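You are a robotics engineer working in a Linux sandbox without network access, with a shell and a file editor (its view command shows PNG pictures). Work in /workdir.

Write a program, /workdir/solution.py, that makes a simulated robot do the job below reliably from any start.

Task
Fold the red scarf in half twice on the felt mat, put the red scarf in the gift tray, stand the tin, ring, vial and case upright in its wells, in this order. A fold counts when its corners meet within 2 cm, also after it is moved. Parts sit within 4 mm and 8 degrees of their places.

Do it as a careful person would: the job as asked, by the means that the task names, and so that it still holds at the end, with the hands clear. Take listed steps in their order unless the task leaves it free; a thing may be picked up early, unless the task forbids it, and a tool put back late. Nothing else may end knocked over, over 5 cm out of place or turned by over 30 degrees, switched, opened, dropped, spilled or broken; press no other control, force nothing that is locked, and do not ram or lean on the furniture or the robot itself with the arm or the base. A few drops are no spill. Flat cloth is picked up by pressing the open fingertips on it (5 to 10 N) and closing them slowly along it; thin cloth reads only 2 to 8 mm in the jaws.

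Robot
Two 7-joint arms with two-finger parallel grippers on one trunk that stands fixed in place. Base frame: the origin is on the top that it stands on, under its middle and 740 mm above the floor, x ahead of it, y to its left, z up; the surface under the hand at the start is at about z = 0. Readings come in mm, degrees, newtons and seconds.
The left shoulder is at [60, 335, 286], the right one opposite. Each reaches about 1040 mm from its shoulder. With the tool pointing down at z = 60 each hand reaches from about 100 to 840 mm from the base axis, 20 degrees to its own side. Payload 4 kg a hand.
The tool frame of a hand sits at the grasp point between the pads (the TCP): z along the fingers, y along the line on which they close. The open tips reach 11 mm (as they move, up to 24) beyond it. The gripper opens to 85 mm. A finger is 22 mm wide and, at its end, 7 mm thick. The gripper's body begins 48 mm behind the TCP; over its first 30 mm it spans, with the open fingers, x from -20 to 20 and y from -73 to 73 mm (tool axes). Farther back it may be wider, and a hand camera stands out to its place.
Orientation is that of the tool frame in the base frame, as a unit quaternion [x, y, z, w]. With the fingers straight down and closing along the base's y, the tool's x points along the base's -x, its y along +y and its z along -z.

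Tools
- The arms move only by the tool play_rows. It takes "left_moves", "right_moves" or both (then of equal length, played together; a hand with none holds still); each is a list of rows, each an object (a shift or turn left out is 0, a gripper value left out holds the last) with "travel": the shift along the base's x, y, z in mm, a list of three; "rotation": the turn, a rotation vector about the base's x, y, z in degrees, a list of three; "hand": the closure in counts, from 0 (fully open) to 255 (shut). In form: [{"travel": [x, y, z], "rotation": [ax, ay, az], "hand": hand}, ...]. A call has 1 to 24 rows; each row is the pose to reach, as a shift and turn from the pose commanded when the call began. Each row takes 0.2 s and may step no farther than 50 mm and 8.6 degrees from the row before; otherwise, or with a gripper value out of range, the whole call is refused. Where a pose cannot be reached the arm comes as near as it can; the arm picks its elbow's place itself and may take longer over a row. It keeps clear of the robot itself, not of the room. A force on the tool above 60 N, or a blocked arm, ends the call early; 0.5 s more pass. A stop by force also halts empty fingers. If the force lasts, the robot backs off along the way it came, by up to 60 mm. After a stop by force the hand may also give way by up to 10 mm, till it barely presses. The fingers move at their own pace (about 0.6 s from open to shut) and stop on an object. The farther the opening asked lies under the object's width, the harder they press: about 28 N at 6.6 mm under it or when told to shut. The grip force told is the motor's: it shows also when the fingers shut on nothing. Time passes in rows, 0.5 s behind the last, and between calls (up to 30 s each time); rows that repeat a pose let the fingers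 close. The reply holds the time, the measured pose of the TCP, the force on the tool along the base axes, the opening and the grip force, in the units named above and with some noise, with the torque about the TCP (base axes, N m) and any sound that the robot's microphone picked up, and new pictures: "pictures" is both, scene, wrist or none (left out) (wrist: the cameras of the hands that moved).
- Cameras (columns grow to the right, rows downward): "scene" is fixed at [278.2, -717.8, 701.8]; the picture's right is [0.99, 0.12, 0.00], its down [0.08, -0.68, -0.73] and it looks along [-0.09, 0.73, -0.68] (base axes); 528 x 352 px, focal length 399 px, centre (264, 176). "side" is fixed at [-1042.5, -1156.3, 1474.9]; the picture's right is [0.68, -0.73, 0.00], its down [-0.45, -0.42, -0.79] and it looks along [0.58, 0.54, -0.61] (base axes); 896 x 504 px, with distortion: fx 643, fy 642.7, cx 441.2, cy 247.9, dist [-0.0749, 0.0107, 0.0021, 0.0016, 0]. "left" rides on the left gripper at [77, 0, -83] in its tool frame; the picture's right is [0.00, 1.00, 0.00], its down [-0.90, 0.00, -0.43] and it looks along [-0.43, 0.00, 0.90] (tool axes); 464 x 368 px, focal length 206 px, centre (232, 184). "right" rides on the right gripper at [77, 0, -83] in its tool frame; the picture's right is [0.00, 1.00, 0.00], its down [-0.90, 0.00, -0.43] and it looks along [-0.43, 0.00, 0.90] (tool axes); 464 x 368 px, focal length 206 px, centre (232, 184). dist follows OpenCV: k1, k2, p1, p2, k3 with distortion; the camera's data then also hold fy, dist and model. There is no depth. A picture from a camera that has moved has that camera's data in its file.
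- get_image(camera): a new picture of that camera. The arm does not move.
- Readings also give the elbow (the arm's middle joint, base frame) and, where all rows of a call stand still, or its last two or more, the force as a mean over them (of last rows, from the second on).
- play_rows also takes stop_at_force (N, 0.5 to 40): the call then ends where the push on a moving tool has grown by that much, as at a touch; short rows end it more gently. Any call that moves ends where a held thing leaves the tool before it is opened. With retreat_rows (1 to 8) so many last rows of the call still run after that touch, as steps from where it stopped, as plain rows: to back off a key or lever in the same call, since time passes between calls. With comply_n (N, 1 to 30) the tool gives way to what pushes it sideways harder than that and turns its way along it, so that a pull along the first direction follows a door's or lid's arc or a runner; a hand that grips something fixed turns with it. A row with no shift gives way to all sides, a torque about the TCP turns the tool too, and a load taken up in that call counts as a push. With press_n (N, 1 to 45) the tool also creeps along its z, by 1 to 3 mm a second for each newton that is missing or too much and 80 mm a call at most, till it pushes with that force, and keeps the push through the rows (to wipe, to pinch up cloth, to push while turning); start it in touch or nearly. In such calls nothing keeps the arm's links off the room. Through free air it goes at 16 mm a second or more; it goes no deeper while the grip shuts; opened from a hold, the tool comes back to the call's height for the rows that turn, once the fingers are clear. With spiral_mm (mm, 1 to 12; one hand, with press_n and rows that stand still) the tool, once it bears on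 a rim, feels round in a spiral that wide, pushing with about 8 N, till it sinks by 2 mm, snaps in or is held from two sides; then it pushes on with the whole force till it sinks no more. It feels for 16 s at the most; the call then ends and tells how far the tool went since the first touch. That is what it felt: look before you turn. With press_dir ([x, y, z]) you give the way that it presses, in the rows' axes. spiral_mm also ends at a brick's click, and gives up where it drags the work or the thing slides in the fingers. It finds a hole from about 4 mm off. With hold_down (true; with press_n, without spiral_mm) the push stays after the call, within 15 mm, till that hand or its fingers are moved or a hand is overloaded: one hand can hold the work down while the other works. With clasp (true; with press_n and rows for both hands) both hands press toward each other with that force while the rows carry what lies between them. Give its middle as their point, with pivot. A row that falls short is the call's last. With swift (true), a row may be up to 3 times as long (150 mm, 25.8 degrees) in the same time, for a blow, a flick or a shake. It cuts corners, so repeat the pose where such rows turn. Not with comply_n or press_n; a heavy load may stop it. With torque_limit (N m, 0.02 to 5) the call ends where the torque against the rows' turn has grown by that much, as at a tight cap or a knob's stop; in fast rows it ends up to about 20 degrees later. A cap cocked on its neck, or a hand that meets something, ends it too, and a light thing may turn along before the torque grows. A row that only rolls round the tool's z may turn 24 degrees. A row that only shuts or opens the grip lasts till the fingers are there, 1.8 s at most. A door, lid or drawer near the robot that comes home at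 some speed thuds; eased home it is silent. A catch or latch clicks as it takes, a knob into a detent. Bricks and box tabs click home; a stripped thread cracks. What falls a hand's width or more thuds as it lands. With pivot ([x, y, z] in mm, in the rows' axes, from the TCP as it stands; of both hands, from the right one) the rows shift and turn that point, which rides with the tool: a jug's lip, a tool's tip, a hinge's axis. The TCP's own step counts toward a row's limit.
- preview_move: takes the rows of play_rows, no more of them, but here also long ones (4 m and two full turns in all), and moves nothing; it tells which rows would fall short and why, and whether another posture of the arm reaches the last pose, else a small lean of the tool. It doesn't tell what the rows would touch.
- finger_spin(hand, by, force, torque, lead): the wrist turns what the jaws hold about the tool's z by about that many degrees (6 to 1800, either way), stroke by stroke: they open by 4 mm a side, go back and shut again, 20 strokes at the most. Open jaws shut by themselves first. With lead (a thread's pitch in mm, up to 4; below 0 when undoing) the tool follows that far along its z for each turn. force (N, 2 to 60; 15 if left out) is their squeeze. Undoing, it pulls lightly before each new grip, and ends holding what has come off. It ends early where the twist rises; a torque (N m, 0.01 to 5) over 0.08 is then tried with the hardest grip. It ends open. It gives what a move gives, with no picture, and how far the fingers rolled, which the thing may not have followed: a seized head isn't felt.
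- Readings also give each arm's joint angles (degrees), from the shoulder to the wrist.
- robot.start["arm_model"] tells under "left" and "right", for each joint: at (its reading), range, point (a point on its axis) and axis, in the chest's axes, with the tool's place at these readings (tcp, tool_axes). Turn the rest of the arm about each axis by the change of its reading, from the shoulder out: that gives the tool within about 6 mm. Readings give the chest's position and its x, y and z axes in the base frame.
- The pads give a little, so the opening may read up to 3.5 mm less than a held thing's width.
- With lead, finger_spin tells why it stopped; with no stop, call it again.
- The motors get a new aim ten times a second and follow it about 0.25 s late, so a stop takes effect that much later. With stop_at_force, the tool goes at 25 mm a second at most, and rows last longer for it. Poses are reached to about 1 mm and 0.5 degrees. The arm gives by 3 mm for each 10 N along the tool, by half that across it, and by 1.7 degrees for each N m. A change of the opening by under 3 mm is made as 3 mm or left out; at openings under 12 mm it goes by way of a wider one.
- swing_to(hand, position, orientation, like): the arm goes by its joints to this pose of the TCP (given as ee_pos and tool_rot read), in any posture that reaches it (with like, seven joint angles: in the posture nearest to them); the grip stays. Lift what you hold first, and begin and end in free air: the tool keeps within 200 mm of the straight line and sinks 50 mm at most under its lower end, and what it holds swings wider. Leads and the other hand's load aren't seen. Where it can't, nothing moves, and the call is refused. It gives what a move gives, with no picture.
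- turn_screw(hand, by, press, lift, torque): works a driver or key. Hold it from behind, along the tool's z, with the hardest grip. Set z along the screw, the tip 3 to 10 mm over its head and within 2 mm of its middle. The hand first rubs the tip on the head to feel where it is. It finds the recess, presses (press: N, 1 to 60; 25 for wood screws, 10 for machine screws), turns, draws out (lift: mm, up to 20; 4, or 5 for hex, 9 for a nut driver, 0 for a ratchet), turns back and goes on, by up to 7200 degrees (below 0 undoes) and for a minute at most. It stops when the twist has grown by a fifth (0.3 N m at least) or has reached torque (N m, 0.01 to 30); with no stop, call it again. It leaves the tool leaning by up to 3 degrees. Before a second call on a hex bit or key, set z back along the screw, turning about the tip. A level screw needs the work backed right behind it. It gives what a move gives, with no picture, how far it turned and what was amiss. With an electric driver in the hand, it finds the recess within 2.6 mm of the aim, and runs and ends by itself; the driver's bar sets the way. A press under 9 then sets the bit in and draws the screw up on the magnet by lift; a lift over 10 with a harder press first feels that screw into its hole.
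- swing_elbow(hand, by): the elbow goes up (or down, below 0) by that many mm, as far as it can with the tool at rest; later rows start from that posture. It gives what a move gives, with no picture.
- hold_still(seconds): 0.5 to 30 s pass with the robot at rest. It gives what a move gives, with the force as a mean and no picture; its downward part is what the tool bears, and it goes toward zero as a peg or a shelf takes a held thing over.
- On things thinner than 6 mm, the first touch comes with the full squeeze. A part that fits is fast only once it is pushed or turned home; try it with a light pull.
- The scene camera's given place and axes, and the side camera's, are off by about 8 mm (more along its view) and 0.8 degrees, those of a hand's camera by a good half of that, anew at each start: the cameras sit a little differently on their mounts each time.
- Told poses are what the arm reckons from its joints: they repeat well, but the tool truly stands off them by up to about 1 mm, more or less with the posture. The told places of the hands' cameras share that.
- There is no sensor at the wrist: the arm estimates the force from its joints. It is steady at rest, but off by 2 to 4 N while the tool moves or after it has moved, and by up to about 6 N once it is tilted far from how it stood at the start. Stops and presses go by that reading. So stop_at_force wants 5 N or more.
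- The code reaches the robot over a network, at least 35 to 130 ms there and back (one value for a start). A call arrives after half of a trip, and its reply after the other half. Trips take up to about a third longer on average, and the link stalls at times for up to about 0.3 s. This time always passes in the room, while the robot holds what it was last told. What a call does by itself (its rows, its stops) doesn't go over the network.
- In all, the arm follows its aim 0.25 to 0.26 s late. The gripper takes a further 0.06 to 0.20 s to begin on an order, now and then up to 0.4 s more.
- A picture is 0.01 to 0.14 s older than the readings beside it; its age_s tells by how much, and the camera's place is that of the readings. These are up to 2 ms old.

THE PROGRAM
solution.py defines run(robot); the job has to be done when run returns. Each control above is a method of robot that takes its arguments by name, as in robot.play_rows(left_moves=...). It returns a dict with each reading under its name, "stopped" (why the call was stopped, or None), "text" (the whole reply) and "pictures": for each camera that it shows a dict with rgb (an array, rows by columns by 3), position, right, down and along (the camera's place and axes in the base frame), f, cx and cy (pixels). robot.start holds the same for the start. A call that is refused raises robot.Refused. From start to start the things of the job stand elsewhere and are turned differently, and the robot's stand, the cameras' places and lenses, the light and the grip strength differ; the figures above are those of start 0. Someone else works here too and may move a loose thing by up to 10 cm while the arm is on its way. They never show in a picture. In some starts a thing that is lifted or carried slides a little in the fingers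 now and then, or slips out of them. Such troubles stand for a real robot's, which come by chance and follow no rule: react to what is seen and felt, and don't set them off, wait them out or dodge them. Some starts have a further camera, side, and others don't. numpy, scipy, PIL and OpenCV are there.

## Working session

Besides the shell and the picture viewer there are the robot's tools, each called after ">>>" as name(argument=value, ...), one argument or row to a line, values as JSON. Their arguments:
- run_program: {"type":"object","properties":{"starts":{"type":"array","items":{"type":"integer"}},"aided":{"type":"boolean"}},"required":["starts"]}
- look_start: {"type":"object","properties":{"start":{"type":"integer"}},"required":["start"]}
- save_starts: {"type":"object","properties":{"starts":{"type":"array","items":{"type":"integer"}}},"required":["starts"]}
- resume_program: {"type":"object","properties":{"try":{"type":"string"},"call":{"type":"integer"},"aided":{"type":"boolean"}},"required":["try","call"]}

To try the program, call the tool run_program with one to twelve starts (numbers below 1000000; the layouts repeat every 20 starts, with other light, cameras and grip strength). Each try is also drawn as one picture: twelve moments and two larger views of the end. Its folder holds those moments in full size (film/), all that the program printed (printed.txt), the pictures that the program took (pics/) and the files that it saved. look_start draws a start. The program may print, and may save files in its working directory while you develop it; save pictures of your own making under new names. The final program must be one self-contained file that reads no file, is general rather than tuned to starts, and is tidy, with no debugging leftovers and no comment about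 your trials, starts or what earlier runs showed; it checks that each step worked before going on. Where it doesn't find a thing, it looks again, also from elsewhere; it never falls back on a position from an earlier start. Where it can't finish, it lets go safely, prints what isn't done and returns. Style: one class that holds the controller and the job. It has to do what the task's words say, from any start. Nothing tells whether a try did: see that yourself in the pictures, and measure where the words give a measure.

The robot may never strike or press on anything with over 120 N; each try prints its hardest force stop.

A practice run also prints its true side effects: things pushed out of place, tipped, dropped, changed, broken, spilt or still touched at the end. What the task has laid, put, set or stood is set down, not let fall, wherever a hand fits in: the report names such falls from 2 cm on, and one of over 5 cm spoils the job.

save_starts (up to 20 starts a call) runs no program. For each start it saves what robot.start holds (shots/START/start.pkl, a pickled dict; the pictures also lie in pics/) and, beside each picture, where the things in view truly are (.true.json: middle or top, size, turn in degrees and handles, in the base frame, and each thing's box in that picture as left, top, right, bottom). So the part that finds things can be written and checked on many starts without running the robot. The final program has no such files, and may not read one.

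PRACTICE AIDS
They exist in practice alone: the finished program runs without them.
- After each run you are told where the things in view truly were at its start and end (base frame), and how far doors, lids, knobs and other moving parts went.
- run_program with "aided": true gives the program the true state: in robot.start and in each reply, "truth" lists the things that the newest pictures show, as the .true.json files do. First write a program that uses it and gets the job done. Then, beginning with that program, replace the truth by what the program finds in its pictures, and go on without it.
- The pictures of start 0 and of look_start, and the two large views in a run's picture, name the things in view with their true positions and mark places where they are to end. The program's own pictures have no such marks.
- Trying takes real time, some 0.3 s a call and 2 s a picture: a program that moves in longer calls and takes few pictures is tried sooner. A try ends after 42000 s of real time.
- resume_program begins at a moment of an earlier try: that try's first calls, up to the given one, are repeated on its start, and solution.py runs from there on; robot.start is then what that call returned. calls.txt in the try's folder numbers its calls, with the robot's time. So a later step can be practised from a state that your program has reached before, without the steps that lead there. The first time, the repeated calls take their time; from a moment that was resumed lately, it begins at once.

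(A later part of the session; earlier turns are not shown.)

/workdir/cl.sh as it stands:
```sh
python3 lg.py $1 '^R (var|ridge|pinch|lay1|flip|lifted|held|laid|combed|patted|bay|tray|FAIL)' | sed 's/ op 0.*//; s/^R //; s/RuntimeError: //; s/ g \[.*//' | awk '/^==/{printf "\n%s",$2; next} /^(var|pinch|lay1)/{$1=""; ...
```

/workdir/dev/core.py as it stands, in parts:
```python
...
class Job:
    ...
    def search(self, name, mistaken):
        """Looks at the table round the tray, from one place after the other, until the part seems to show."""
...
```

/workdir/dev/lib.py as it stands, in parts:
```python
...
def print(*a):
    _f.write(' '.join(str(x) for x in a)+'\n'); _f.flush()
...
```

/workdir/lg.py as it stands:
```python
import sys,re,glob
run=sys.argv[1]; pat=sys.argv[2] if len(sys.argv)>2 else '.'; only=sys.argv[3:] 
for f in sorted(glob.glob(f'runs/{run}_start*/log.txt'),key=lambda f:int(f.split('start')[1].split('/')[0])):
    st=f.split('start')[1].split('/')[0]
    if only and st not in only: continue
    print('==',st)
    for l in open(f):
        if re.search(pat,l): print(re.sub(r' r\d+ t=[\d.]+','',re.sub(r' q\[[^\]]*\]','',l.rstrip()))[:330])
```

>>> run_program(
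  starts=[140,141,143,144,145,146,149,152,153,155,157,158],
  aided=true,
)

```text
start 140: the program ran to its end; ended at 184 s after 85 calls; force stops 0; side effects: none; picture: runs/205_start140/film.png
truly, at the start (base frame, mm): red scarf middle [400.0, 353.0, 3.0], its own corners [[220.0, 533.0, 3.0], [220.0, 173.0, 3.0], [580.0, 173.0, 3.0], [580.0, 533.0, 3.0]], 100% lying open; felt mat top [460.0, 373.0, 3.0], turned 90.0 degrees; gift tray top [292.0, -37.0, 4.0], turned 90.0 degrees; hair pin tin middle [81.0, -224.0, 13.0], turned -163.0 degrees; wooden scarf ring middle [187.0, -309.0, 13.0], turned 4.0 degrees; glitter vial middle [101.0, -143.0, 21.0], turned -26.0 degrees; brooch case middle [392.0, -306.0, 15.0], turned -133.0 degrees; small wicker basket middle [504.0, -78.0, 20.0], turned -91.0 degrees; gift tray middle [292.0, -77.0, 15.0], turned -90.0 degrees; bare hair stick middle [232.0, -446.0, 22.0], turned -90.0 degrees
truly, at the end (base frame, mm): red scarf middle [280.0, -42.0, 11.0], its own corners [[200.0, -117.0, 8.0], [206.0, -120.0, 6.0], [204.0, -121.0, 6.0], [205.0, -117.0, 7.0]], 20% lying open; felt mat top [460.0, 373.0, 3.0], turned 90.0 degrees; gift tray top [292.0, -37.0, 4.0], turned 90.0 degrees; hair pin tin middle [81.0, -224.0, 13.0], turned -163.0 degrees; wooden scarf ring middle [187.0, -309.0, 13.0], turned 4.0 degrees; glitter vial middle [101.0, -143.0, 21.0], turned -26.0 degrees; brooch case middle [392.0, -306.0, 15.0], turned -133.0 degrees; gift tray middle [292.0, -77.0, 15.0], turned -90.0 degrees; small wicker basket middle [504.0, -75.0, 20.0], turned -92.0 degrees; folded teal t-shirt middle [345.0, 768.0, 31.0], turned -89.0 degrees; folded teal t-shirt middle [355.0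, 772.0, 10.0], turned -91.0 degrees

start 141: the program ran to its end; ended at 195 s after 84 calls; force stops 0; side effects: none; picture: runs/205_start141/film.png
truly, at the start (base frame, mm): red scarf middle [400.0, 353.0, 3.0], its own corners [[220.0, 533.0, 3.0], [220.0, 173.0, 3.0], [580.0, 173.0, 3.0], [580.0, 533.0, 3.0]], 100% lying open; felt mat top [460.0, 373.0, 3.0], turned 90.0 degrees; gift tray top [292.0, -38.0, 4.0], turned 90.0 degrees; hair pin tin middle [217.0, -318.0, 13.0], turned 50.0 degrees; wooden scarf ring middle [302.0, -302.0, 13.0], turned -33.0 degrees; glitter vial middle [503.0, -315.0, 21.0], turned 84.0 degrees; brooch case middle [396.0, -309.0, 15.0], turned -169.0 degrees; small wicker basket middle [566.0, -109.0, 20.0], turned -74.0 degrees; gift tray middle [292.0, -78.0, 15.0], turned -90.0 degrees; bare hair stick middle [232.0, -447.0, 22.0], turned -90.0 degrees; bare hair stick middle [232.0, -485.0, 22.0], turned -90.0 degrees; stick rest middle [210.0, -485.0, 11.0], turned -90.0 degrees; bare hair stick middle [232.0, -523.0, 22.0], turned -90.0 degrees; hair stick pattern card middle [619.0, -645.0, 133.0], turned -90.0 degrees
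truly, at the end (base frame, mm): red scarf middle [285.0, -41.0, 11.0], its own corners [[216.0, -127.0, 11.0], [214.0, -114.0, 4.0], [207.0, -121.0, 4.0], [213.0, -123.0, 5.0]], 20% lying open; felt mat top [460.0, 373.0, 3.0], turned 90.0 degrees; gift tray top [292.0, -37.0, 4.0], turned 90.0 degrees; hair pin tin middle [217.0, -318.0, 13.0], turned 50.0 degrees; wooden scarf ring middle [302.0, -302.0, 13.0], turned -33.0 degrees; glitter vial middle [503.0, -315.0, 21.0], turned 84.0 degrees; brooch case middle [396.0, -309.0, 15.0], turned -169.0 degrees; gift tray middle [292.0, -77.0, 15.0], turned -90.0 degrees; small wicker basket middle [571.0, -112.0, 20.0], turned -75.0 degrees; folded teal t-shirt middle [345.0, 768.0, 31.0], turned -89.0 degrees; folded teal t-shirt middle [355.0, 772.0, 10.0], turned -91.0 degrees

start 143: the program ran to its end; ended at 194 s after 85 calls; force stops 0; side effects: none; picture: runs/205_start143/film.png
truly, at the start (base frame, mm): red scarf middle [400.0, 353.0, 3.0], its own corners [[220.0, 533.0, 3.0], [220.0, 173.0, 3.0], [580.0, 173.0, 3.0], [580.0, 533.0, 3.0]], 100% lying open; felt mat top [460.0, 373.0, 3.0], turned 90.0 degrees; gift tray top [292.0, -38.0, 4.0], turned 90.0 degrees; hair pin tin middle [21.0, -241.0, 13.0], turned 1.0 degrees; wooden scarf ring middle [322.0, -288.0, 13.0], turned 91.0 degrees; glitter vial middle [374.0, -270.0, 21.0], turned -58.0 degrees; brooch case middle [108.0, -138.0, 15.0], turned 102.0 degrees; small wicker basket middle [523.0, -125.0, 20.0], turned -90.0 degrees; gift tray middle [292.0, -78.0, 15.0], turned -90.0 degrees; bare hair stick middle [232.0, -447.0, 22.0], turned -90.0 degrees
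truly, at the end (base frame, mm): red scarf middle [276.0, -47.0, 10.0], its own corners [[189.0, -125.0, 16.0], [199.0, -117.0, 5.0], [197.0, -123.0, 4.0], [190.0, -120.0, 9.0]], 21% lying open; felt mat top [460.0, 373.0, 3.0], turned 90.0 degrees; gift tray top [292.0, -38.0, 4.0], turned 90.0 degrees; hair pin tin middle [21.0, -241.0, 13.0], turned 1.0 degrees; wooden scarf ring middle [322.0, -288.0, 13.0], turned 91.0 degrees; glitter vial middle [374.0, -270.0, 21.0], turned -58.0 degrees; brooch case middle [108.0, -138.0, 15.0], turned 102.0 degrees; gift tray middle [292.0, -78.0, 15.0], turned -90.0 degrees; small wicker basket middle [523.0, -125.0, 20.0], turned -90.0 degrees; folded teal t-shirt middle [345.0, 768.0, 31.0], turned -89.0 degrees; folded teal t-shirt middle [355.0, 772.0, 10.0], turned -91.0 degrees

start 144: the program ran to its end; ended at 181 s after 85 calls; force stops 0; side effects: none; picture: runs/205_start144/film.png
truly, at the start (base frame, mm): red scarf middle [400.0, 53.0, 3.0], its own corners [[220.0, 233.0, 3.0], [220.0, -127.0, 3.0], [580.0, -127.0, 3.0], [580.0, 233.0, 3.0]], 100% lying open; felt mat top [460.0, 73.0, 3.0], turned 90.0 degrees; gift tray top [292.0, -337.0, 4.0], turned 90.0 degrees; hair pin tin middle [566.0, -609.0, 13.0], turned 148.0 degrees; wooden scarf ring middle [144.0, -638.0, 13.0], turned 179.0 degrees; glitter vial middle [202.0, -559.0, 21.0], turned -104.0 degrees; brooch case middle [487.0, -625.0, 15.0], turned 161.0 degrees; bare hair stick middle [232.0, -746.0, 22.0], turned -90.0 degrees; bare hair stick middle [232.0, -784.0, 22.0], turned -90.0 degrees; small wicker basket middle [498.0, -390.0, 20.0], turned -91.0 degrees; gift tray middle [292.0, -377.0, 15.0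], turned -90.0 degrees; stick rest middle [210.0, -785.0, 11.0], turned -90.0 degrees; bare hair stick middle [232.0, -822.0, 22.0], turned -90.0 degrees; hair stick pattern card middle [619.0, -945.0, 133.0], turned -90.0 degrees; pearl bead middle [260.0, -930.0, 11.0], turned -90.0 degrees
truly, at the end (base frame, mm): red scarf middle [289.0, -340.0, 12.0], its own corners [[207.0, -419.0, 5.0], [218.0, -424.0, 5.0], [222.0, -429.0, 4.0], [211.0, -407.0, 7.0]], 21% lying open; felt mat top [460.0, 73.0, 3.0], turned 90.0 degrees; gift tray top [292.0, -337.0, 4.0], turned 90.0 degrees; hair pin tin middle [566.0, -609.0, 13.0], turned 148.0 degrees; wooden scarf ring middle [144.0, -638.0, 13.0], turned 179.0 degrees; glitter vial middle [202.0, -559.0, 21.0], turned -104.0 degrees; brooch case middle [487.0, -625.0, 15.0], turned 161.0 degrees; gift tray middle [292.0, -377.0, 15.0], turned -90.0 degrees; small wicker basket middle [498.0, -390.0, 20.0], turned -91.0 degrees; folded teal t-shirt middle [345.0, 468.0, 31.0], turned -89.0 degrees; folded teal t-shirt middle [355.0, 472.0, 10.0], turned -91.0 degrees

start 145: the program ran to its end; ended at 191 s after 86 calls; force stops 0; side effects: none; picture: runs/205_start145/film.png
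truly, at the start (base frame, mm): red scarf middle [400.0, 353.0, 3.0], its own corners [[220.0, 533.0, 3.0], [220.0, 173.0, 3.0], [580.0, 173.0, 3.0], [580.0, 533.0, 3.0]], 100% lying open; felt mat top [460.0, 373.0, 3.0], turned 90.0 degrees; gift tray top [292.0, -37.0, 4.0], turned 90.0 degrees; hair pin tin middle [571.0, -369.0, 13.0], turned -5.0 degrees; wooden scarf ring middle [125.0, -100.0, 13.0], turned -146.0 degrees; glitter vial middle [258.0, -361.0, 21.0], turned -35.0 degrees; brooch case middle [419.0, -350.0, 15.0], turned 14.0 degrees; small wicker basket middle [527.0, -110.0, 20.0], turned -92.0 degrees; gift tray middle [292.0, -77.0, 15.0], turned -90.0 degrees; bare hair stick middle [232.0, -446.0, 22.0], turned -90.0 degrees; hair stick pattern card middle [619.0, -645.0, 133.0], turned -90.0 degrees; bare hair stick middle [232.0, -484.0, 22.0], turned -90.0 degrees; stick rest middle [210.0, -485.0, 11.0], turned -90.0 degrees; bare hair stick middle [232.0, -522.0, 22.0], turned -90.0 degrees
truly, at the end (base frame, mm): red scarf middle [277.0, -41.0, 10.0], its own corners [[202.0, -120.0, 10.0], [206.0, -121.0, 4.0], [203.0, -120.0, 4.0], [198.0, -112.0, 5.0]], 20% lying open; felt mat top [460.0, 373.0, 3.0], turned 90.0 degrees; gift tray top [292.0, -37.0, 4.0], turned 90.0 degrees; hair pin tin middle [571.0, -369.0, 13.0], turned -5.0 degrees; wooden scarf ring middle [125.0, -100.0, 13.0], turned -146.0 degrees; glitter vial middle [258.0, -361.0, 21.0], turned -35.0 degrees; brooch case middle [419.0, -350.0, 15.0], turned 14.0 degrees; gift tray middle [292.0, -77.0, 15.0], turned -90.0 degrees; small wicker basket middle [529.0, -113.0, 20.0], turned -93.0 degrees; folded teal t-shirt middle [345.0, 768.0, 31.0], turned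 -89.0 degrees; folded teal t-shirt middle [355.0, 772.0, 10.0], turned -91.0 degrees

start 146: the program ran to its end; ended at 180 s after 86 calls; force stops 0; side effects: none; picture: runs/205_start146/film.png
truly, at the start (base frame, mm): red scarf middle [400.0, -47.0, 3.0], its own corners [[220.0, 133.0, 3.0], [220.0, -227.0, 3.0], [580.0, -227.0, 3.0], [580.0, 133.0, 3.0]], 100% lying open; felt mat top [460.0, -27.0, 3.0], turned 90.0 degrees; gift tray top [292.0, -437.0, 4.0], turned 90.0 degrees; hair pin tin middle [270.0, -767.0, 13.0], turned 86.0 degrees; wooden scarf ring middle [413.0, -722.0, 13.0], turned 141.0 degrees; glitter vial middle [91.0, -730.0, 21.0], turned -140.0 degrees; brooch case middle [123.0, -661.0, 15.0], turned 90.0 degrees; bare hair stick middle [232.0, -846.0, 22.0], turned -90.0 degrees; bare hair stick middle [232.0, -884.0, 22.0], turned -90.0 degrees; stick rest middle [210.0, -885.0, 11.0], turned -90.0 degrees; bare hair stick middle [232.0, -922.0, 22.0], turned -90.0 degrees; spacer bead middle [160.0, -1030.0, 8.0], turned -90.0 degrees; pearl bead middle [210.0, -1030.0, 11.0], turned -90.0 degrees; pearl bead middle [260.0, -1030.0, 11.0], turned -90.0 degrees; bead tray middle [210.0, -1130.0, 5.0], turned -90.0 degrees
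truly, at the end (base frame, mm): red scarf middle [277.0, -442.0, 11.0], its own corners [[196.0, -517.0, 8.0], [210.0, -522.0, 5.0], [204.0, -524.0, 6.0], [203.0, -520.0, 6.0]], 20% lying open; felt mat top [460.0, -27.0, 3.0], turned 90.0 degrees; gift tray top [292.0, -437.0, 4.0], turned 90.0 degrees; hair pin tin middle [270.0, -767.0, 13.0], turned 86.0 degrees; wooden scarf ring middle [413.0, -722.0, 13.0], turned 141.0 degrees; glitter vial middle [91.0, -730.0, 21.0], turned -140.0 degrees; brooch case middle [123.0, -661.0, 15.0], turned 90.0 degrees; gift tray middle [292.0, -477.0, 15.0], turned -90.0 degrees; small wicker basket middle [496.0, -487.0, 20.0], turned -90.0 degrees; folded teal t-shirt middle [345.0, 368.0, 31.0], turned -89.0 degrees; folded teal t-shirt middle [355.0, 372.0, 10.0], turned -91.0 degrees

start 149: the program ran to its end; ended at 188 s after 85 calls; force stops 0; side effects: none; picture: runs/205_start149/film.png
truly, at the start (base frame, mm): red scarf middle [350.0, -97.0, 3.0], its own corners [[170.0, 83.0, 3.0], [170.0, -277.0, 3.0], [530.0, -277.0, 3.0], [530.0, 83.0, 3.0]], 100% lying open; felt mat top [410.0, -77.0, 3.0], turned 90.0 degrees; gift tray top [242.0, -488.0, 4.0], turned 90.0 degrees; hair pin tin middle [11.0, -748.0, 13.0], turned 102.0 degrees; wooden scarf ring middle [230.0, -786.0, 13.0], turned 176.0 degrees; glitter vial middle [86.0, -677.0, 21.0], turned -39.0 degrees; brooch case middle [464.0, -746.0, 15.0], turned -91.0 degrees; small wicker basket middle [462.0, -536.0, 20.0], turned -96.0 degrees; gift tray middle [242.0, -528.0, 15.0], turned -90.0 degrees
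truly, at the end (base frame, mm): red scarf middle [233.0, -492.0, 11.0], its own corners [[161.0, -576.0, 8.0], [159.0, -570.0, 4.0], [159.0, -579.0, 7.0], [158.0, -567.0, 8.0]], 20% lying open; felt mat top [410.0, -77.0, 3.0], turned 90.0 degrees; gift tray top [242.0, -488.0, 4.0], turned 90.0 degrees; hair pin tin middle [11.0, -748.0, 13.0], turned 102.0 degrees; wooden scarf ring middle [230.0, -786.0, 13.0], turned 176.0 degrees; glitter vial middle [86.0, -677.0, 21.0], turned -39.0 degrees; brooch case middle [464.0, -746.0, 15.0], turned -91.0 degrees; gift tray middle [242.0, -528.0, 15.0], turned -90.0 degrees; small wicker basket middle [462.0, -536.0, 20.0], turned -96.0 degrees; folded teal t-shirt middle [295.0, 318.0, 31.0], turned -89.0 degrees; folded teal t-shirt middle [305.0, 322.0, 10.0], turned -91.0 degrees; teal t-shirt middle [598.0, 402.0, 40.0], its own corners (two of the hem, then the upper outer ends) [[519.0, 397.0, 9.0], [591.0, 406.0, 9.0], [647.0, 303.0, 9.0], [543.0, 479.0, 9.0]], the middle of its top edge [682.0, 379.0, 13.0], 20% lying open; wicker basket middle [595.0, 392.0, 45.0], turned -90.0 degrees

start 152: the program ran to its end; ended at 186 s after 86 calls; force stops 0; side effects: none; picture: runs/205_start152/film.png
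truly, at the start (base frame, mm): red scarf middle [350.0, 3.0, 3.0], its own corners [[170.0, 183.0, 3.0], [170.0, -177.0, 3.0], [530.0, -177.0, 3.0], [530.0, 183.0, 3.0]], 100% lying open; felt mat top [410.0, 23.0, 3.0], turned 90.0 degrees; gift tray top [242.0, -387.0, 4.0], turned 90.0 degrees; hair pin tin middle [75.0, -614.0, 13.0], turned 163.0 degrees; wooden scarf ring middle [369.0, -690.0, 13.0], turned 30.0 degrees; glitter vial middle [469.0, -695.0, 21.0], turned -77.0 degrees; brooch case middle [290.0, -664.0, 15.0], turned -11.0 degrees; bare hair stick middle [182.0, -796.0, 22.0], turned -90.0 degrees; bare hair stick middle [182.0, -834.0, 22.0], turned -90.0 degrees; stick rest middle [160.0, -835.0, 11.0], turned -90.0 degrees; bare hair stick middle [182.0, -872.0, 22.0], turned -90.0 degrees; gift tray middle [242.0, -427.0, 15.0], turned -90.0 degrees; pearl bead middle [160.0, -980.0, 11.0], turned -90.0 degrees; pearl bead middle [210.0, -980.0, 11.0], turned -90.0 degrees; spacer bead middle [110.0, -980.0, 8.0], turned -90.0 degrees
truly, at the end (base frame, mm): red scarf middle [225.0, -394.0, 11.0], its own corners [[151.0, -476.0, 19.0], [153.0, -470.0, 4.0], [150.0, -473.0, 8.0], [152.0, -471.0, 9.0]], 20% lying open; felt mat top [410.0, 23.0, 3.0], turned 90.0 degrees; gift tray top [242.0, -387.0, 4.0], turned 90.0 degrees; hair pin tin middle [75.0, -614.0, 13.0], turned 163.0 degrees; wooden scarf ring middle [369.0, -690.0, 13.0], turned 30.0 degrees; glitter vial middle [469.0, -695.0, 21.0], turned -77.0 degrees; brooch case middle [290.0, -664.0, 15.0], turned -11.0 degrees; gift tray middle [242.0, -427.0, 15.0], turned -90.0 degrees; small wicker basket middle [457.0, -438.0, 20.0], turned -92.0 degrees; folded teal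 t-shirt middle [295.0, 418.0, 31.0], turned -89.0 degrees; folded teal t-shirt middle [305.0, 422.0, 10.0], turned -91.0 degrees; teal t-shirt middle [598.0, 502.0, 40.0], its own corners (two of the hem, then the upper outer ends) [[519.0, 497.0, 9.0], [591.0, 506.0, 9.0], [647.0, 404.0, 9.0], [543.0, 579.0, 9.0]], the middle of its top edge [682.0, 480.0, 13.0], 20% lying open; wicker basket middle [595.0, 493.0, 45.0], turned -90.0 degrees

start 153: the program ran to its end; ended at 188 s after 85 calls; force stops 0; side effects: none; picture: runs/205_start153/film.png
truly, at the start (base frame, mm): red scarf middle [400.0, 53.0, 3.0], its own corners [[220.0, 233.0, 3.0], [220.0, -127.0, 3.0], [580.0, -127.0, 3.0], [580.0, 233.0, 3.0]], 100% lying open; felt mat top [460.0, 73.0, 3.0], turned 90.0 degrees; gift tray top [292.0, -338.0, 4.0], turned 90.0 degrees; hair pin tin middle [490.0, -626.0, 13.0], turned -103.0 degrees; wooden scarf ring middle [248.0, -629.0, 13.0], turned 62.0 degrees; glitter vial middle [131.0, -597.0, 21.0], turned -55.0 degrees; brooch case middle [358.0, -616.0, 15.0], turned -176.0 degrees; bare hair stick middle [232.0, -747.0, 22.0], turned -90.0 degrees; bare hair stick middle [232.0, -785.0, 22.0], turned -90.0 degrees; stick rest middle [210.0, -785.0, 11.0], turned -90.0 degrees; bare hair stick middle [232.0, -823.0, 22.0], turned -90.0 degrees; pearl bead middle [210.0, -930.0, 11.0], turned -90.0 degrees; spacer bead middle [160.0, -930.0, 8.0], turned -90.0 degrees; pearl bead middle [260.0, -930.0, 11.0], turned -90.0 degrees; gift tray middle [292.0, -378.0, 15.0], turned -90.0 degrees
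truly, at the end (base frame, mm): red scarf middle [290.0, -344.0, 12.0], its own corners [[213.0, -424.0, 15.0], [215.0, -415.0, 4.0], [210.0, -421.0, 4.0], [213.0, -425.0, 4.0]], 20% lying open; felt mat top [460.0, 73.0, 3.0], turned 90.0 degrees; gift tray top [292.0, -337.0, 4.0], turned 90.0 degrees; hair pin tin middle [490.0, -626.0, 13.0], turned -103.0 degrees; wooden scarf ring middle [248.0, -629.0, 13.0], turned 62.0 degrees; glitter vial middle [131.0, -597.0, 21.0], turned -55.0 degrees; brooch case middle [358.0, -616.0, 15.0], turned -176.0 degrees; gift tray middle [292.0, -377.0, 15.0], turned -90.0 degrees; small wicker basket middle [560.0, -394.0, 20.0], turned -97.0 degrees; folded teal t-shirt middle [345.0, 468.0, 31.0], turned -89.0 degrees; folded teal t-shirt middle [355.0, 472.0, 10.0], turned -91.0 degrees

start 155: the program ran to its end; ended at 209 s after 98 calls; force stops 0; side effects: none; picture: runs/205_start155/film.png
truly, at the start (base frame, mm): red scarf middle [350.0, 3.0, 3.0], its own corners [[170.0, 183.0, 3.0], [170.0, -177.0, 3.0], [530.0, -177.0, 3.0], [530.0, 183.0, 3.0]], 100% lying open; felt mat top [410.0, 23.0, 3.0], turned 90.0 degrees; gift tray top [242.0, -387.0, 4.0], turned 90.0 degrees; hair pin tin middle [44.0, -629.0, 13.0], turned 74.0 degrees; wooden scarf ring middle [260.0, -647.0, 13.0], turned -21.0 degrees; glitter vial middle [366.0, -710.0, 21.0], turned 144.0 degrees; brooch case middle [429.0, -690.0, 15.0], turned -3.0 degrees; bare hair stick middle [182.0, -796.0, 22.0], turned -90.0 degrees; bare hair stick middle [182.0, -834.0, 22.0], turned -90.0 degrees; bare hair stick middle [182.0, -872.0, 22.0], turned -90.0 degrees; stick rest middle [160.0, -835.0, 11.0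], turned -90.0 degrees; pearl bead middle [210.0, -980.0, 11.0], turned -90.0 degrees; pearl bead middle [160.0, -980.0, 11.0], turned -90.0 degrees; spacer bead middle [110.0, -980.0, 8.0], turned -90.0 degrees; bead tray middle [160.0, -1080.0, 5.0], turned -90.0 degrees; gift tray middle [242.0, -427.0, 15.0], turned -90.0 degrees
truly, at the end (base frame, mm): red scarf middle [236.0, -385.0, 14.0], its own corners [[157.0, -459.0, 23.0], [170.0, -451.0, 12.0], [168.0, -459.0, 17.0], [164.0, -440.0, 19.0]], 18% lying open; felt mat top [410.0, 23.0, 3.0], turned 90.0 degrees; gift tray top [242.0, -387.0, 4.0], turned 90.0 degrees; hair pin tin middle [44.0, -629.0, 13.0], turned 74.0 degrees; wooden scarf ring middle [260.0, -647.0, 13.0], turned -21.0 degrees; glitter vial middle [366.0, -710.0, 21.0], turned 144.0 degrees; brooch case middle [429.0, -690.0, 15.0], turned -3.0 degrees; gift tray middle [242.0, -427.0, 15.0], turned -90.0 degrees; small wicker basket middle [490.0, -452.0, 20.0], turned -93.0 degrees; folded teal t-shirt middle [295.0, 418.0, 31.0], turned -89.0 degrees; folded teal t-shirt middle [305.0, 422.0, 10.0], turned -91.0 degrees; teal t-shirt middle [598.0, 502.0, 40.0], its own corners (two of the hem, then the upper outer ends) [[519.0, 497.0, 9.0], [591.0, 506.0, 9.0], [647.0, 404.0, 9.0], [543.0, 579.0, 9.0]], the middle of its top edge [682.0, 480.0, 13.0], 20% lying open; wicker basket middle [595.0, 493.0, 45.0], turned -90.0 degrees

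start 157: the program ran to its end; ended at 188 s after 86 calls; force stops 0; side effects: none; picture: runs/205_start157/film.png
truly, at the start (base frame, mm): red scarf middle [400.0, 353.0, 3.0], its own corners [[220.0, 533.0, 3.0], [220.0, 173.0, 3.0], [580.0, 173.0, 3.0], [580.0, 533.0, 3.0]], 100% lying open; felt mat top [460.0, 373.0, 3.0], turned 90.0 degrees; gift tray top [292.0, -37.0, 4.0], turned 90.0 degrees; hair pin tin middle [339.0, -333.0, 13.0], turned 129.0 degrees; wooden scarf ring middle [109.0, -187.0, 13.0], turned 130.0 degrees; glitter vial middle [527.0, -282.0, 21.0], turned -107.0 degrees; brooch case middle [194.0, -327.0, 15.0], turned -143.0 degrees; small wicker basket middle [516.0, -85.0, 20.0], turned -87.0 degrees; gift tray middle [292.0, -77.0, 15.0], turned -90.0 degrees; bare hair stick middle [232.0, -446.0, 22.0], turned -90.0 degrees; bare hair stick middle [232.0, -484.0, 22.0], turned -90.0 degrees
truly, at the end (base frame, mm): red scarf middle [288.0, -41.0, 11.0], its own corners [[216.0, -116.0, 24.0], [221.0, -113.0, 6.0], [213.0, -123.0, 4.0], [223.0, -122.0, 9.0]], 20% lying open; felt mat top [460.0, 373.0, 3.0], turned 90.0 degrees; gift tray top [292.0, -37.0, 4.0], turned 90.0 degrees; hair pin tin middle [339.0, -333.0, 13.0], turned 129.0 degrees; wooden scarf ring middle [109.0, -187.0, 13.0], turned 130.0 degrees; glitter vial middle [527.0, -282.0, 21.0], turned -107.0 degrees; brooch case middle [194.0, -327.0, 15.0], turned -143.0 degrees; gift tray middle [292.0, -77.0, 15.0], turned -90.0 degrees; small wicker basket middle [519.0, -74.0, 20.0], turned -88.0 degrees; folded teal t-shirt middle [345.0, 768.0, 31.0], turned -89.0 degrees; folded teal t-shirt middle [355.0, 772.0, 10.0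], turned -91.0 degrees

start 158: the program ran to its end; ended at 193 s after 84 calls; force stops 0; side effects: none; picture: runs/205_start158/film.png
truly, at the start (base frame, mm): red scarf middle [350.0, 353.0, 3.0], its own corners [[170.0, 533.0, 3.0], [170.0, 173.0, 3.0], [530.0, 173.0, 3.0], [530.0, 533.0, 3.0]], 100% lying open; felt mat top [410.0, 373.0, 3.0], turned 90.0 degrees; gift tray top [242.0, -38.0, 4.0], turned 90.0 degrees; hair pin tin middle [373.0, -304.0, 13.0], turned -97.0 degrees; wooden scarf ring middle [189.0, -349.0, 13.0], turned 143.0 degrees; glitter vial middle [449.0, -348.0, 21.0], turned 24.0 degrees; brooch case middle [179.0, -275.0, 15.0], turned -66.0 degrees; small wicker basket middle [482.0, -86.0, 20.0], turned -90.0 degrees; gift tray middle [242.0, -78.0, 15.0], turned -90.0 degrees
truly, at the end (base frame, mm): red scarf middle [215.0, -45.0, 11.0], its own corners [[148.0, -123.0, 24.0], [140.0, -125.0, 6.0], [142.0, -123.0, 10.0], [145.0, -119.0, 13.0]], 20% lying open; felt mat top [410.0, 373.0, 3.0], turned 90.0 degrees; gift tray top [242.0, -38.0, 4.0], turned 90.0 degrees; hair pin tin middle [373.0, -304.0, 13.0], turned -97.0 degrees; wooden scarf ring middle [189.0, -349.0, 13.0], turned 143.0 degrees; glitter vial middle [449.0, -348.0, 21.0], turned 24.0 degrees; brooch case middle [179.0, -275.0, 15.0], turned -66.0 degrees; gift tray middle [242.0, -78.0, 15.0], turned -90.0 degrees; small wicker basket middle [474.0, -73.0, 20.0], turned -93.0 degrees; folded teal t-shirt middle [295.0, 768.0, 31.0], turned -89.0 degrees; folded teal t-shirt middle [305.0, 772.0, 10.0], turned -91.0 degrees
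```

```bash
cd /workdir; sh cl.sh 205 | grep -v "laid" | cut -c1-150
```

```text
140 22.3 22.6; l6.9 r5.4 [1.5, 1.5]; [151,163,160,161] d [-10,8] [3,6];
   flip [-173,0] [[1,0],[3,13],[0,6],[-2,3]] z [4,3,3,3] max 13 top 25
   lifted 0.00 w2.1 [[-5,1],[-5,8],[-8,1],[-11,2]] z [23,15,18,23] max 12 top 109
   held [[34,-2],[30,5],[31,-1],[26,-1]] max 8 w 2.1 2.1 mid [-13,60,-36]
   combed [[0,-2],[0,0],[0,-2],[0,2]] z [15,10,13,14] max 5 top 40
   patted [[-2,-1],[0,0],[0,-2],[2,2]] z [15,8,11,12] max 7 top 40 bay [-92,71,-88,94]
   tray [[-4,2],[2,-1],[0,-2],[1,2]] z [8,6,6,7] max 7 top 39
141 31.4 30.8; l7.8 r5.0 [1.5, 1.5]; [147,143,157,161] d [-14,5] [-14,5];
   flip [-180,-2] [[-1,-1],[-16,7],[-7,1],[1,3]] z [3,3,4,3] max 17 top 39
   lifted 0.05 w2.1 [[-14,1],[-26,4],[-20,-4],[-16,1]] z [14,14,17,14] max 12 top 108
   held [[30,6],[22,12],[28,1],[29,5]] max 14 w 2.1 2.1 mid [-16,62,-33]
   combed [[7,-7],[-1,8],[-7,2],[1,-2]] z [25,21,26,22] max 17 top 45
   patted [[6,-7],[0,8],[-6,1],[1,-2]] z [21,15,20,17] max 17 top 46 bay [-83,81,-86,90]
   tray [[4,-6],[2,7],[-6,0],[0,-2]] z [11,4,4,5] max 15 top 47
143 26.5 23.8; l5.0 r5.2 [1.5, 1.5]; [161,149,156,162] d [-1,2] [-7,2];
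   flip [-173,-1] [[1,1],[-8,13],[-3,11],[-3,2]] z [4,3,4,4] max 15 top 26
   lifted 0.00 w2.0 [[-6,3],[-8,11],[-6,8],[-14,2]] z [13,12,12,18] max 12 top 111
   held [[25,1],[16,9],[27,9],[21,1]] max 16 w 2.0 2.0 mid [-18,63,-35]
   combed [[3,-4],[-2,4],[-1,-3],[-1,4]] z [20,10,14,20] max 14 top 37
   patted [[2,-4],[-1,3],[-1,-3],[-1,4]] z [18,10,10,18] max 11 top 37 bay [-106,65,-100,83]
   tray [[-5,-4],[5,4],[3,-2],[-4,1]] z [16,5,4,9] max 17 top 35
144 26.2 29.9; l5.9 r6.7 [1.6, 1.6]; [160,161,162,162] d [-2,3] [-1,3];
   flip [-174,1] [[-5,1],[1,20],[1,16],[-12,7]] z [5,3,4,4] max 20 top 29
   lifted 0.00 w2.0 [[-7,11],[-1,17],[0,14],[-19,11]] z [15,11,12,20] max 21 top 110
   held [[24,1],[21,7],[31,7],[11,-1]] max 21 w 2.0 2.0 mid [-21,62,-34]
   combed [[2,-2],[-3,0],[4,-10],[-4,12]] z [23,10,11,17] max 24 top 39
   patted [[-1,-2],[0,-2],[5,-9],[-3,13]] z [18,9,9,15] max 24 top 39 bay [-81,83,-87,97]
   tray [[-8,1],[4,-4],[8,-9],[-4,13]] z [5,5,4,7] max 25 top 37
145 34.7 35.1; l5.8 r6.2 [1.6, 1.6]; [155,148,157,159] d [-4,2] [-9,2];
   flip [-173,-2] [[1,3],[-10,14],[-2,10],[-8,-1]] z [4,3,4,3] max 16 top 27
   lifted 0.00 w1.9 [[-9,7],[-9,10],[-10,7],[-23,2]] z [15,13,15,24] max 20 top 101
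   held [[30,6],[22,7],[26,1],[17,-2]] max 16 w 1.9 1.9 mid [-19,58,-38]
   combed [[12,-8],[-4,0],[-3,-2],[-5,10]] z [26,10,20,22] max 24 top 34
   patted [[10,-6],[-2,-2],[-3,-2],[-5,10]] z [27,8,14,16] max 25 top 34 bay [-96,69,-88,84]
   tray [[0,-2],[4,-3],[1,-2],[-4,6]] z [10,4,4,5] max 12 top 34
146 30.8 28.4; l6.0 r6.2 [1.6, 1.6]; [159,153,157,162] d [-3,2] [-4,2];
   flip [-169,2] [[-3,-1],[-2,16],[0,14],[-6,1]] z [4,4,4,3] max 17 top 30
   lifted 0.00 w2.0 [[-7,3],[-2,14],[-1,12],[-9,4]] z [19,14,15,19] max 13 top 106
   held [[24,-6],[24,5],[29,2],[24,-2]] max 11 w 2.0 2.0 mid [-18,59,-34]
   combed [[-3,3],[4,-1],[-1,-3],[-1,1]] z [10,5,6,9] max 9 top 38
   patted [[-3,3],[4,-1],[-1,-3],[-1,1]] z [10,5,5,9] max 9 top 38 bay [-93,71,-85,96]
   tray [[-7,4],[7,-1],[1,-3],[0,1]] z [8,5,6,6] max 15 top 36
149 28.5 28.4; l4.5 r4.1 [1.7, 1.7]; [159,161,161,162] d [-3,5] [0,5];
   flip [-175,-1] [[-3,2],[1,19],[0,14],[-9,4]] z [5,3,4,4] max 18 top 24
   lifted 0.00 w2.0 [[-1,15],[6,21],[6,17],[-6,16]] z [18,10,15,18] max 15 top 102
   held [[24,-1],[24,6],[31,3],[19,1]] max 12 w 2.0 2.0 mid [-20,62,-37]
   combed [[4,-2],[-3,2],[0,-6],[-2,6]] z [20,11,22,19] max 14 top 34
   patted [[3,-2],[-1,3],[0,-6],[-1,6]] z [15,9,15,16] max 12 top 34 bay [-80,79,-86,97]
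   tray [[2,-3],[0,3],[0,-6],[-1,6]] z [8,4,7,8] max 12 top 32
152 34.6 33.8; l5.6 r5.3 [1.6, 1.6]; [157,161,160,161] d [-4,5] [1,5];
   flip [-172,0] [[-1,0],[0,16],[-1,10],[-3,5]] z [4,3,4,4] max 16 top 26
   lifted 0.00 w2.0 [[-3,6],[-3,12],[-5,7],[-7,7]] z [20,13,17,20] max 9 top 107
   held [[27,4],[24,4],[27,-1],[23,2]] max 9 w 2.0 2.0 mid [-18,60,-35]
   combed [[12,-5],[-6,3],[-8,0],[4,2]] z [28,10,10,25] max 27 top 38
   patted [[6,-6],[-2,4],[-5,0],[2,2]] z [26,6,5,16] max 25 top 38 bay [-99,63,-93,90]
   tray [[0,-4],[2,2],[-2,0],[0,2]] z [19,4,8,9] max 16 top 37
153 26.7 24.6; l8.0 r5.6 [1.6, 1.6]; [149,149,160,162] d [-13,4] [-11,5];
   flip [-184,-2] [[-4,1],[-14,11],[-8,4],[1,0]] z [15,3,4,4] max 19 top 36
   lifted 0.00 w2.1 [[-4,2],[-17,7],[-13,0],[-8,-2]] z [23,12,18,18] max 18 top 110
   held [[32,2],[21,9],[25,0],[29,-1]] max 17 w 2.1 2.1 mid [-14,60,-38]
   combed [[6,-7],[-2,8],[-4,1],[-1,-2]] z [26,16,21,20] max 20 top 39
   patted [[4,-6],[-1,8],[-2,1],[0,-2]] z [24,13,18,18] max 18 top 39 bay [-77,83,-94,84]
   tray [[0,-3],[2,6],[-3,0],[0,-4]] z [15,4,4,4] max 14 top 40
155 26.9 25.8; l5.5 r5.3 [1.5, 1.5]; [147,162,159,155] d [-8,6] [3,7];
   flip [-174,0] [[-3,1],[-1,20],[-4,13],[-2,13]] z [4,3,4,4] max 19 top 27
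   lifted 0.88 w1.5 [[-24,4],[-3,19],[-6,11],[-28,13]] z [5,3,4,4] max 26 top 103
   flip [-155,-5] [[0,2],[-6,18],[-9,10],[-27,4]] z [3,3,3,4] max 27 top 31
   lifted 0.00 w2.0 [[-7,8],[-5,18],[-10,9],[-25,14]] z [13,7,14,21] max 25 top 98
   held [[28,4],[18,9],[25,2],[8,5]] max 20 w 2.0 2.0 mid [-29,62,-29]
   combed [[2,-9],[-2,1],[2,-4],[-2,12]] z [37,27,34,34] max 21 top 45
   patted [[-2,-8],[2,2],[1,-6],[0,12]] z [29,18,23,28] max 21 top 44 bay [-94,74,-84,95]
   tray [[-8,-7],[5,1],[3,-7],[-1,12]] z [23,12,17,19] max 21 top 43
157 31.2 31.9; l5.7 r6.0 [1.6, 1.6]; [159,145,154,162] d [-3,1] [-9,5];
   flip [-172,0] [[-2,0],[-7,11],[-1,4],[-1,6]] z [4,3,4,4] max 12 top 27
   lifted 0.00 w2.3 [[-10,9],[-23,6],[-20,1],[-18,7]] z [3,5,3,3] max 13 top 116
   held [[12,10],[19,19],[24,17],[30,20]] max 27 w 2.3 2.0 mid [-19,63,-36]
   combed [[0,0],[0,6],[-6,-2],[6,-4]] z [26,9,5,11] max 22 top 42
   patted [[0,-1],[0,6],[-6,-2],[6,-4]] z [25,9,5,11] max 21 top 42 bay [-83,85,-88,92]
   tray [[-2,2],[3,6],[-5,-4],[5,-4]] z [24,6,4,9] max 21 top 42
158 25.4 25.7; l4.6 r5.8 [1.7, 1.7]; [158,160,159,161] d [-3,4] [1,5];
   flip [-174,-6] [[0,0],[-2,10],[-3,5],[-5,6]] z [13,6,6,6] max 12 top 26
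   lifted 0.00 w2.0 [[-2,5],[-3,10],[-8,4],[-10,7]] z [18,15,17,17] max 8 top 110
   held [[32,6],[31,7],[28,2],[25,4]] max 8 w 2.0 2.0 mid [-19,58,-36]
   combed [[8,-4],[-10,-1],[-2,1],[4,3]] z [28,10,24,21] max 26 top 37
   patted [[6,-5],[-6,-1],[-2,1],[4,4]] z [26,12,20,18] max 19 top 37 bay [-108,54,-92,88]
   tray [[4,0],[-4,-2],[-2,0],[1,4]] z [24,6,10,13] max 20 top 37
```

```bash
cd /workdir && cat > reg.py <<'E'
import re,glob,sys,numpy as np,json
rows=[]
for f in sorted(glob.glob('runs/*/log.txt')):
    run=int(f.split('/')[1][:3])
    if run not in map(int,sys.argv[1:]): continue
    t=open(f).read(); g=lambda p:(re.search(p,t,re.M) or [None]*9)
    l=g(r'^R lay1 (\S+) d (\S+) (\S+)'); s=g(r'^R seen (\S+) (\S+) shift (\S+)'); fl=g(r'^R flip (\S+) (\S+) z (\S+)'); li=g(r'^R lifted \S+ \S+ (\S+) z (\S+)'); h=g(r'^R held (\S+) max (\d+)'); tr=g(r'^R tray (\S+) z (\S+) max (\d+)')
    if not(l[1] and fl[1] and li[1] and h[1]): continue
    J=json.loads; F=np.array(J(fl[2])); L=np.array(J(li[1]))
    rows.append((run,f.split('start')[1].split('/')[0],J(l[1]),J(l[2]),J(l[3]),J(s[1]),J(s[2]),J(s[3]),F,L,np.array(J(h[1])),int(h[2]),int(tr[3])))
rows.sort(key=lambda r:(r[2][0]-r[2][3]<-6,r[2][1]-r[2][2]<-6,r[0]))
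for r in rows:
    F,L,H=r[8:11]; f=lambda A:' '.join('%3d,%3d'%tuple(A[i]-A[2]) for i in (0,3,1))
    print(r[0],'%3s'%r[1],*r[2],'sh%3d,%3d'%tuple(r[7]),'| F',f(F),'| L',f(L),'| H',f(H),'|',r[11],r[12])
E
python3 reg.py 185 200 204 205
```

```text
185  81 157 159 159 159 sh  7, -6 | F   2, -5  -6, -6  -1,  6 | L   5,  3  -6, -2   7,  8 | H  -1,  0  -7, -3   3,  9 | 16 16
185  82 149 155 158 154 sh  9, -4 | F   4, -5   2,  0  -1,  5 | L  11,  7   0,  6   5,  4 | H  10, 10  -1,  5   5,  6 | 14 16
185  86 159 159 159 160 sh  5, -6 | F  -5,-17  -8,-15  -1,  5 | L  -7,-12 -13,-12   3,  5 | H  -6, -9 -11, -8  -6,  4 | 14 15
185  87 158 159 160 163 sh  4, -5 | F   1, -7  -6, -9   1,  5 | L   3,  0  -2, -3   4,  7 | H   1,  0  -2, -1  -3,  6 | 9 11
185  94 159 161 160 161 sh  6, -7 | F  -2,-15  -1, -3   1,  4 | L  -2, -4  -5,  1   3,  5 | H  -4, -3  -4,  6  -3,  4 | 8 10
185  98 162 155 159 161 sh  4, -7 | F  -1,-10  -1, -5  -2,  2 | L   5,  1   0,  2   6,  4 | H   4,  0   0,  3   4,  6 | 7 13
200 100 160 159 159 157 sh  6, -9 | F   3, -3 -10, -9   0,  3 | L  -1,  6  -9, -2   2,  4 | H   1, 10  -8, -1   0,  4 | 15 25
200 102 146 160 163 151 sh 14, -5 | F   3, -7   0, -5  -2,  3 | L   3, 14  -1, 13   5,  6 | H   3, 15  -3, 11   2,  5 | 16 17
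200 104 163 159 164 160 sh  7, -8 | F   6, -7  -5,-10  -4,  1 | L   1, -3  -7, -5  -5,  0 | H  -3, -7  -8, -8  -9,  4 | 23 27
200 108 156 156 159 159 sh  8, -7 | F  -3,-18  -1, -7  -2,  4 | L   2, -4  -3, -2   6,  5 | H   4, -1  -7, -5  -4, -1 | 12 16
200 109 160 158 161 160 sh  8, -9 | F   0,-12  -9,-12  -2,  3 | L  -3, -1 -12, -3  -2,  3 | H  -6, -5 -14, -7 -12,  0 | 15 24
200 113 162 157 162 160 sh  6, -7 | F   0,-10 -19,-24  -3,  2 | L -14, -2 -26,-13   3,  3 | H  -4, -4 -14,-15   5, -5 | 25 166
200 116 160 157 159 158 sh  7, -8 | F  -2, -8  -8, 29  -3,  2 | L  -6,  9 -20, 26  -1,  3 | H  -8,  7 -22, 28  -4,  5 | 36 33
200 119 160 157 159 160 sh  6, -9 | F   2,-11 -12,-16  -1,  3 | L  -7, -7 -24, -8   2,  5 | H  -5, -9 -25,-14  -2,  2 | 29 29
204 120 160 158 160 159 sh  6, -6 | F  -1,-10  -2, -6  -2,  2 | L  -1,  0  -6, -2   1,  3 | H  -1,  1  -7, -2  -2,  3 | 7 29
204 122 161 152 158 162 sh  2, -4 | F  -3, -9  -4, -4  -2,  3 | L  -5, -6  -9, -1  -1,  4 | H  -5, -7 -10, -1  -9,  3 | 11 33
204 124 149 152 156 155 sh  6,  0 | F   7,  2   3,  6   0,  6 | L   5, 12   1, 14   9, 10 | H   1, 10  -4, 11   1,  7 | 12 26
204 126 161 159 161 163 sh  5, -2 | F  -4, -6  -5, -4  -2,  3 | L  -6,  0 -13, -1   0,  3 | H  -4,  1 -10,  2   0,  5 | 10 34
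204 129 158 160 159 161 sh  6, -2 | F   4, -5  -2, -5   1,  5 | L   4,  3  -4,  1   2,  5 | H   2,  6  -5,  2  -3,  6 | 11 15
204 133 161 159 159 160 sh  6,  0 | F  -3, 13 -12, -4   0,  5 | L  -2, 10 -13, -1   0,  5 | H  -9, 14  -9,  1  -9,  4 | 23 40
204 136 161 159 161 163 sh  6, -4 | F  -1, -7  -4, -4  -1,  4 | L  -2,  4  -6,  4   2,  5 | H  -4,  8  -7,  5  -3,  5 | 9 13
204 138 160 161 162 161 sh  7, -5 | F  -2, -4  -5, -2   0,  4 | L  -4,  5  -8,  5   4,  6 | H  -4,  6  -9,  5  -3,  5 | 9 14
205 144 160 161 162 162 sh  5, -6 | F  -6,-15 -13, -9   0,  4 | L  -7, -3 -19, -3  -1,  3 | H  -7, -6 -20, -8 -10,  0 | 21 25
205 146 159 153 157 162 sh  3, -6 | F  -3,-15  -6,-13  -2,  2 | L  -6, -9  -8, -8  -1,  2 | H  -5, -8  -5, -4  -5,  3 | 11 15
205 149 159 161 161 162 sh  6, -5 | F  -3,-12  -9,-10   1,  5 | L  -7, -2 -12, -1   0,  4 | H  -7, -4 -12, -2  -7,  3 | 12 12
205 152 157 161 160 161 sh  6, -4 | F   0,-10  -2, -5   1,  6 | L   2, -1  -2,  0   2,  5 | H   0,  5  -4,  3  -3,  5 | 9 16
205 158 158 160 159 161 sh  7, -9 | F   3, -5  -2,  1   1,  5 | L   6,  1  -2,  3   5,  6 | H   4,  4  -3,  2   3,  5 | 8 20
204 123 160 143 153 162 sh  0, -2 | F   0, -6  -1,  0  -7,  2 | L  12, 10   7,  9  -4,  6 | H   3,  1   0,  8 -16,  1 | 20 30
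204 132 159 148 159 162 sh  3, -4 | F   0, -9  -1, -7  -7,  1 | L   0,  0  -6, -1  -5,  2 | H   3,  3   0,  1  -2,  5 | 15 47
204 139 158 148 160 159 sh  6, -1 | F   4, -5   2, -5  -5,  3 | L  10,  3  -3, -1  -1,  4 | H   2,  1  -3,  1  -3,  8 | 8 12
205 143 161 149 156 162 sh  0, -8 | F   4,-10   0, -9  -5,  2 | L   0, -5  -8, -6  -2,  3 | H  -2, -8  -6, -8 -11,  0 | 16 17
205 145 155 148 157 159 sh  5, -9 | F   3, -7  -6,-11  -8,  4 | L   1,  0 -13, -5   1,  3 | H   4,  5  -9, -3  -4,  6 | 16 12
205 157 159 145 154 162 sh  0, -4 | F  -1, -4   0,  2  -6,  7 | L  10,  8   2,  6  -3,  5 | H -12, -7   6,  3  -5,  2 | 27 21
185  83 153 159 160 161 sh  6, -5 | F  -4,-15  -8,-10   0,  5 | L  -3,-10 -12, -9   0,  5 | H  -3,-11 -14,-10 -14,  0 | 17 17
185  84 147 159 160 154 sh 14, -6 | F   3, -4  -1, -4  -3,  4 | L   8,  4   1,  3   7,  9 | H   7,  4   1,  3   1,  9 | 9 17
185  89 148 162 161 157 sh 11, -4 | F  -1,-11   2, -3   0,  8 | L  -4, -3  -8,  2   1,  9 | H  -3, -5  -9,  0  -7,  5 | 10 19
185  92 147 162 160 157 sh 10, -3 | F   3, -7  -2, -4   2,  7 | L  -1, -2  -7, -3   2,  7 | H  -1, -4  -4, -2  -3,  7 | 16 23
185  96 148 160 160 158 sh  8, -4 | F  -1, -7  -5, -3   0,  5 | L  -4, -3  -7,  0   2,  6 | H   0, -1  -4,  2   0,  8 | 9 14
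200 106 150 163 159 159 sh  9, -4 | F   3, -8   0,  0   4,  9 | L   9, 11   1, 11  10, 12 | H   9, 12   0, 10  -1,  9 | 16 24
200 111 145 160 160 154 sh 10, -3 | F   4,  0   2,  6   3,  9 | L  -3,  1 -10,  5   2,  9 | H  -5,  1  -9,  7  -5, 12 | 14 14
200 115 150 161 157 159 sh  6, -3 | F   1, -9  -3, -5   3, 10 | L   3, -1  -2, -2   3,  9 | H   2, -1  -4, -2  -9, 11 | 17 29
200  85 148 157 158 157 sh  6, -6 | F  -7,-15  -6, -5  -2,  7 | L -36, -4 -30,  2  -1,  7 | H  -7, -9 -19, -4  -5,  5 | 19 16
204 127 149 159 156 156 sh  9, -1 | F   8,  7   2, 14   2,  8 | L   3, 21  -2, 23   5,  8 | H  -5, 19  -7, 19   4,  9 | 22 34
205 140 151 163 160 161 sh  7, -4 | F   1, -6  -2, -3   3,  7 | L   3,  0  -3,  1   3,  7 | H   3, -1  -5,  0  -1,  6 | 8 7
205 155 147 162 159 155 sh 10, -6 | F   1,-12   2,  0   3,  7 | L -18, -7 -22,  2   3,  8 | H   3,  2 -17,  3  -7,  7 | 20 21
205 141 147 143 157 161 sh  5, -7 | F   6, -2   8,  2  -9,  6 | L   6,  5   4,  5  -6,  8 | H   2,  5   1,  4  -6, 11 | 14 15
205 153 149 149 160 162 sh  4, -5 | F   4, -3   9, -4  -6,  7 | L   9,  2   5, -2  -4,  7 | H   7,  2   4, -1  -4,  9 | 17 14
```

```bash
cd /workdir && cat pl.sh; for r in $(ls runs | cut -c1-3 | sort -u); do n=$(grep -l "R wells" runs/${r}_*/log.txt 2>/dev/null | wc -l); [ $n -gt 0 ] && echo -n "$r:$n "; done; echo; grep -h -o "stopped.*\|Stopped.*\|ended early.*" runs/148_*/log.txt | cut -c1-100 | sed 's/[0-9.]\+/N/g' | sort | uniq -c | sort -rn | head; grep -h "side effects" runs/1*/printed.txt 2>/dev/null | head -3
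```

```text
for f in runs/$1_start*/log.txt; do s=${f#*start}; s=${s%/*}; echo "$s: $(grep -c '^R plan' $f) plans $(grep -c ' search \].* t=' $f) search $(grep -c 'left the tool' $f) slips $(grep -c spiral $f) spiral; $(grep '^R wells' $f | head -1 | cut -d' ' -f3) $(grep '^R wells' $f | tail -1 | cut -d' ' -f3-) $(grep -E 'FAIL|REFUSED' $f | cut -c1-120)"; done
056:10 057:12 109:10 148:11 
     19 stopped in row N (right hand): the force on the tool changed by as much as was asked; the commanded 
     15 stopped in row N (right hand): the held thing left the tool; the commanded pose is now the measured 
      4 stopped in row N (right hand): it sank and bears again, or is held from two sides; the commanded pos
      1 stopped in row N (right hand): the arm was blocked (arm near the robot's body); the commanded pose 
```

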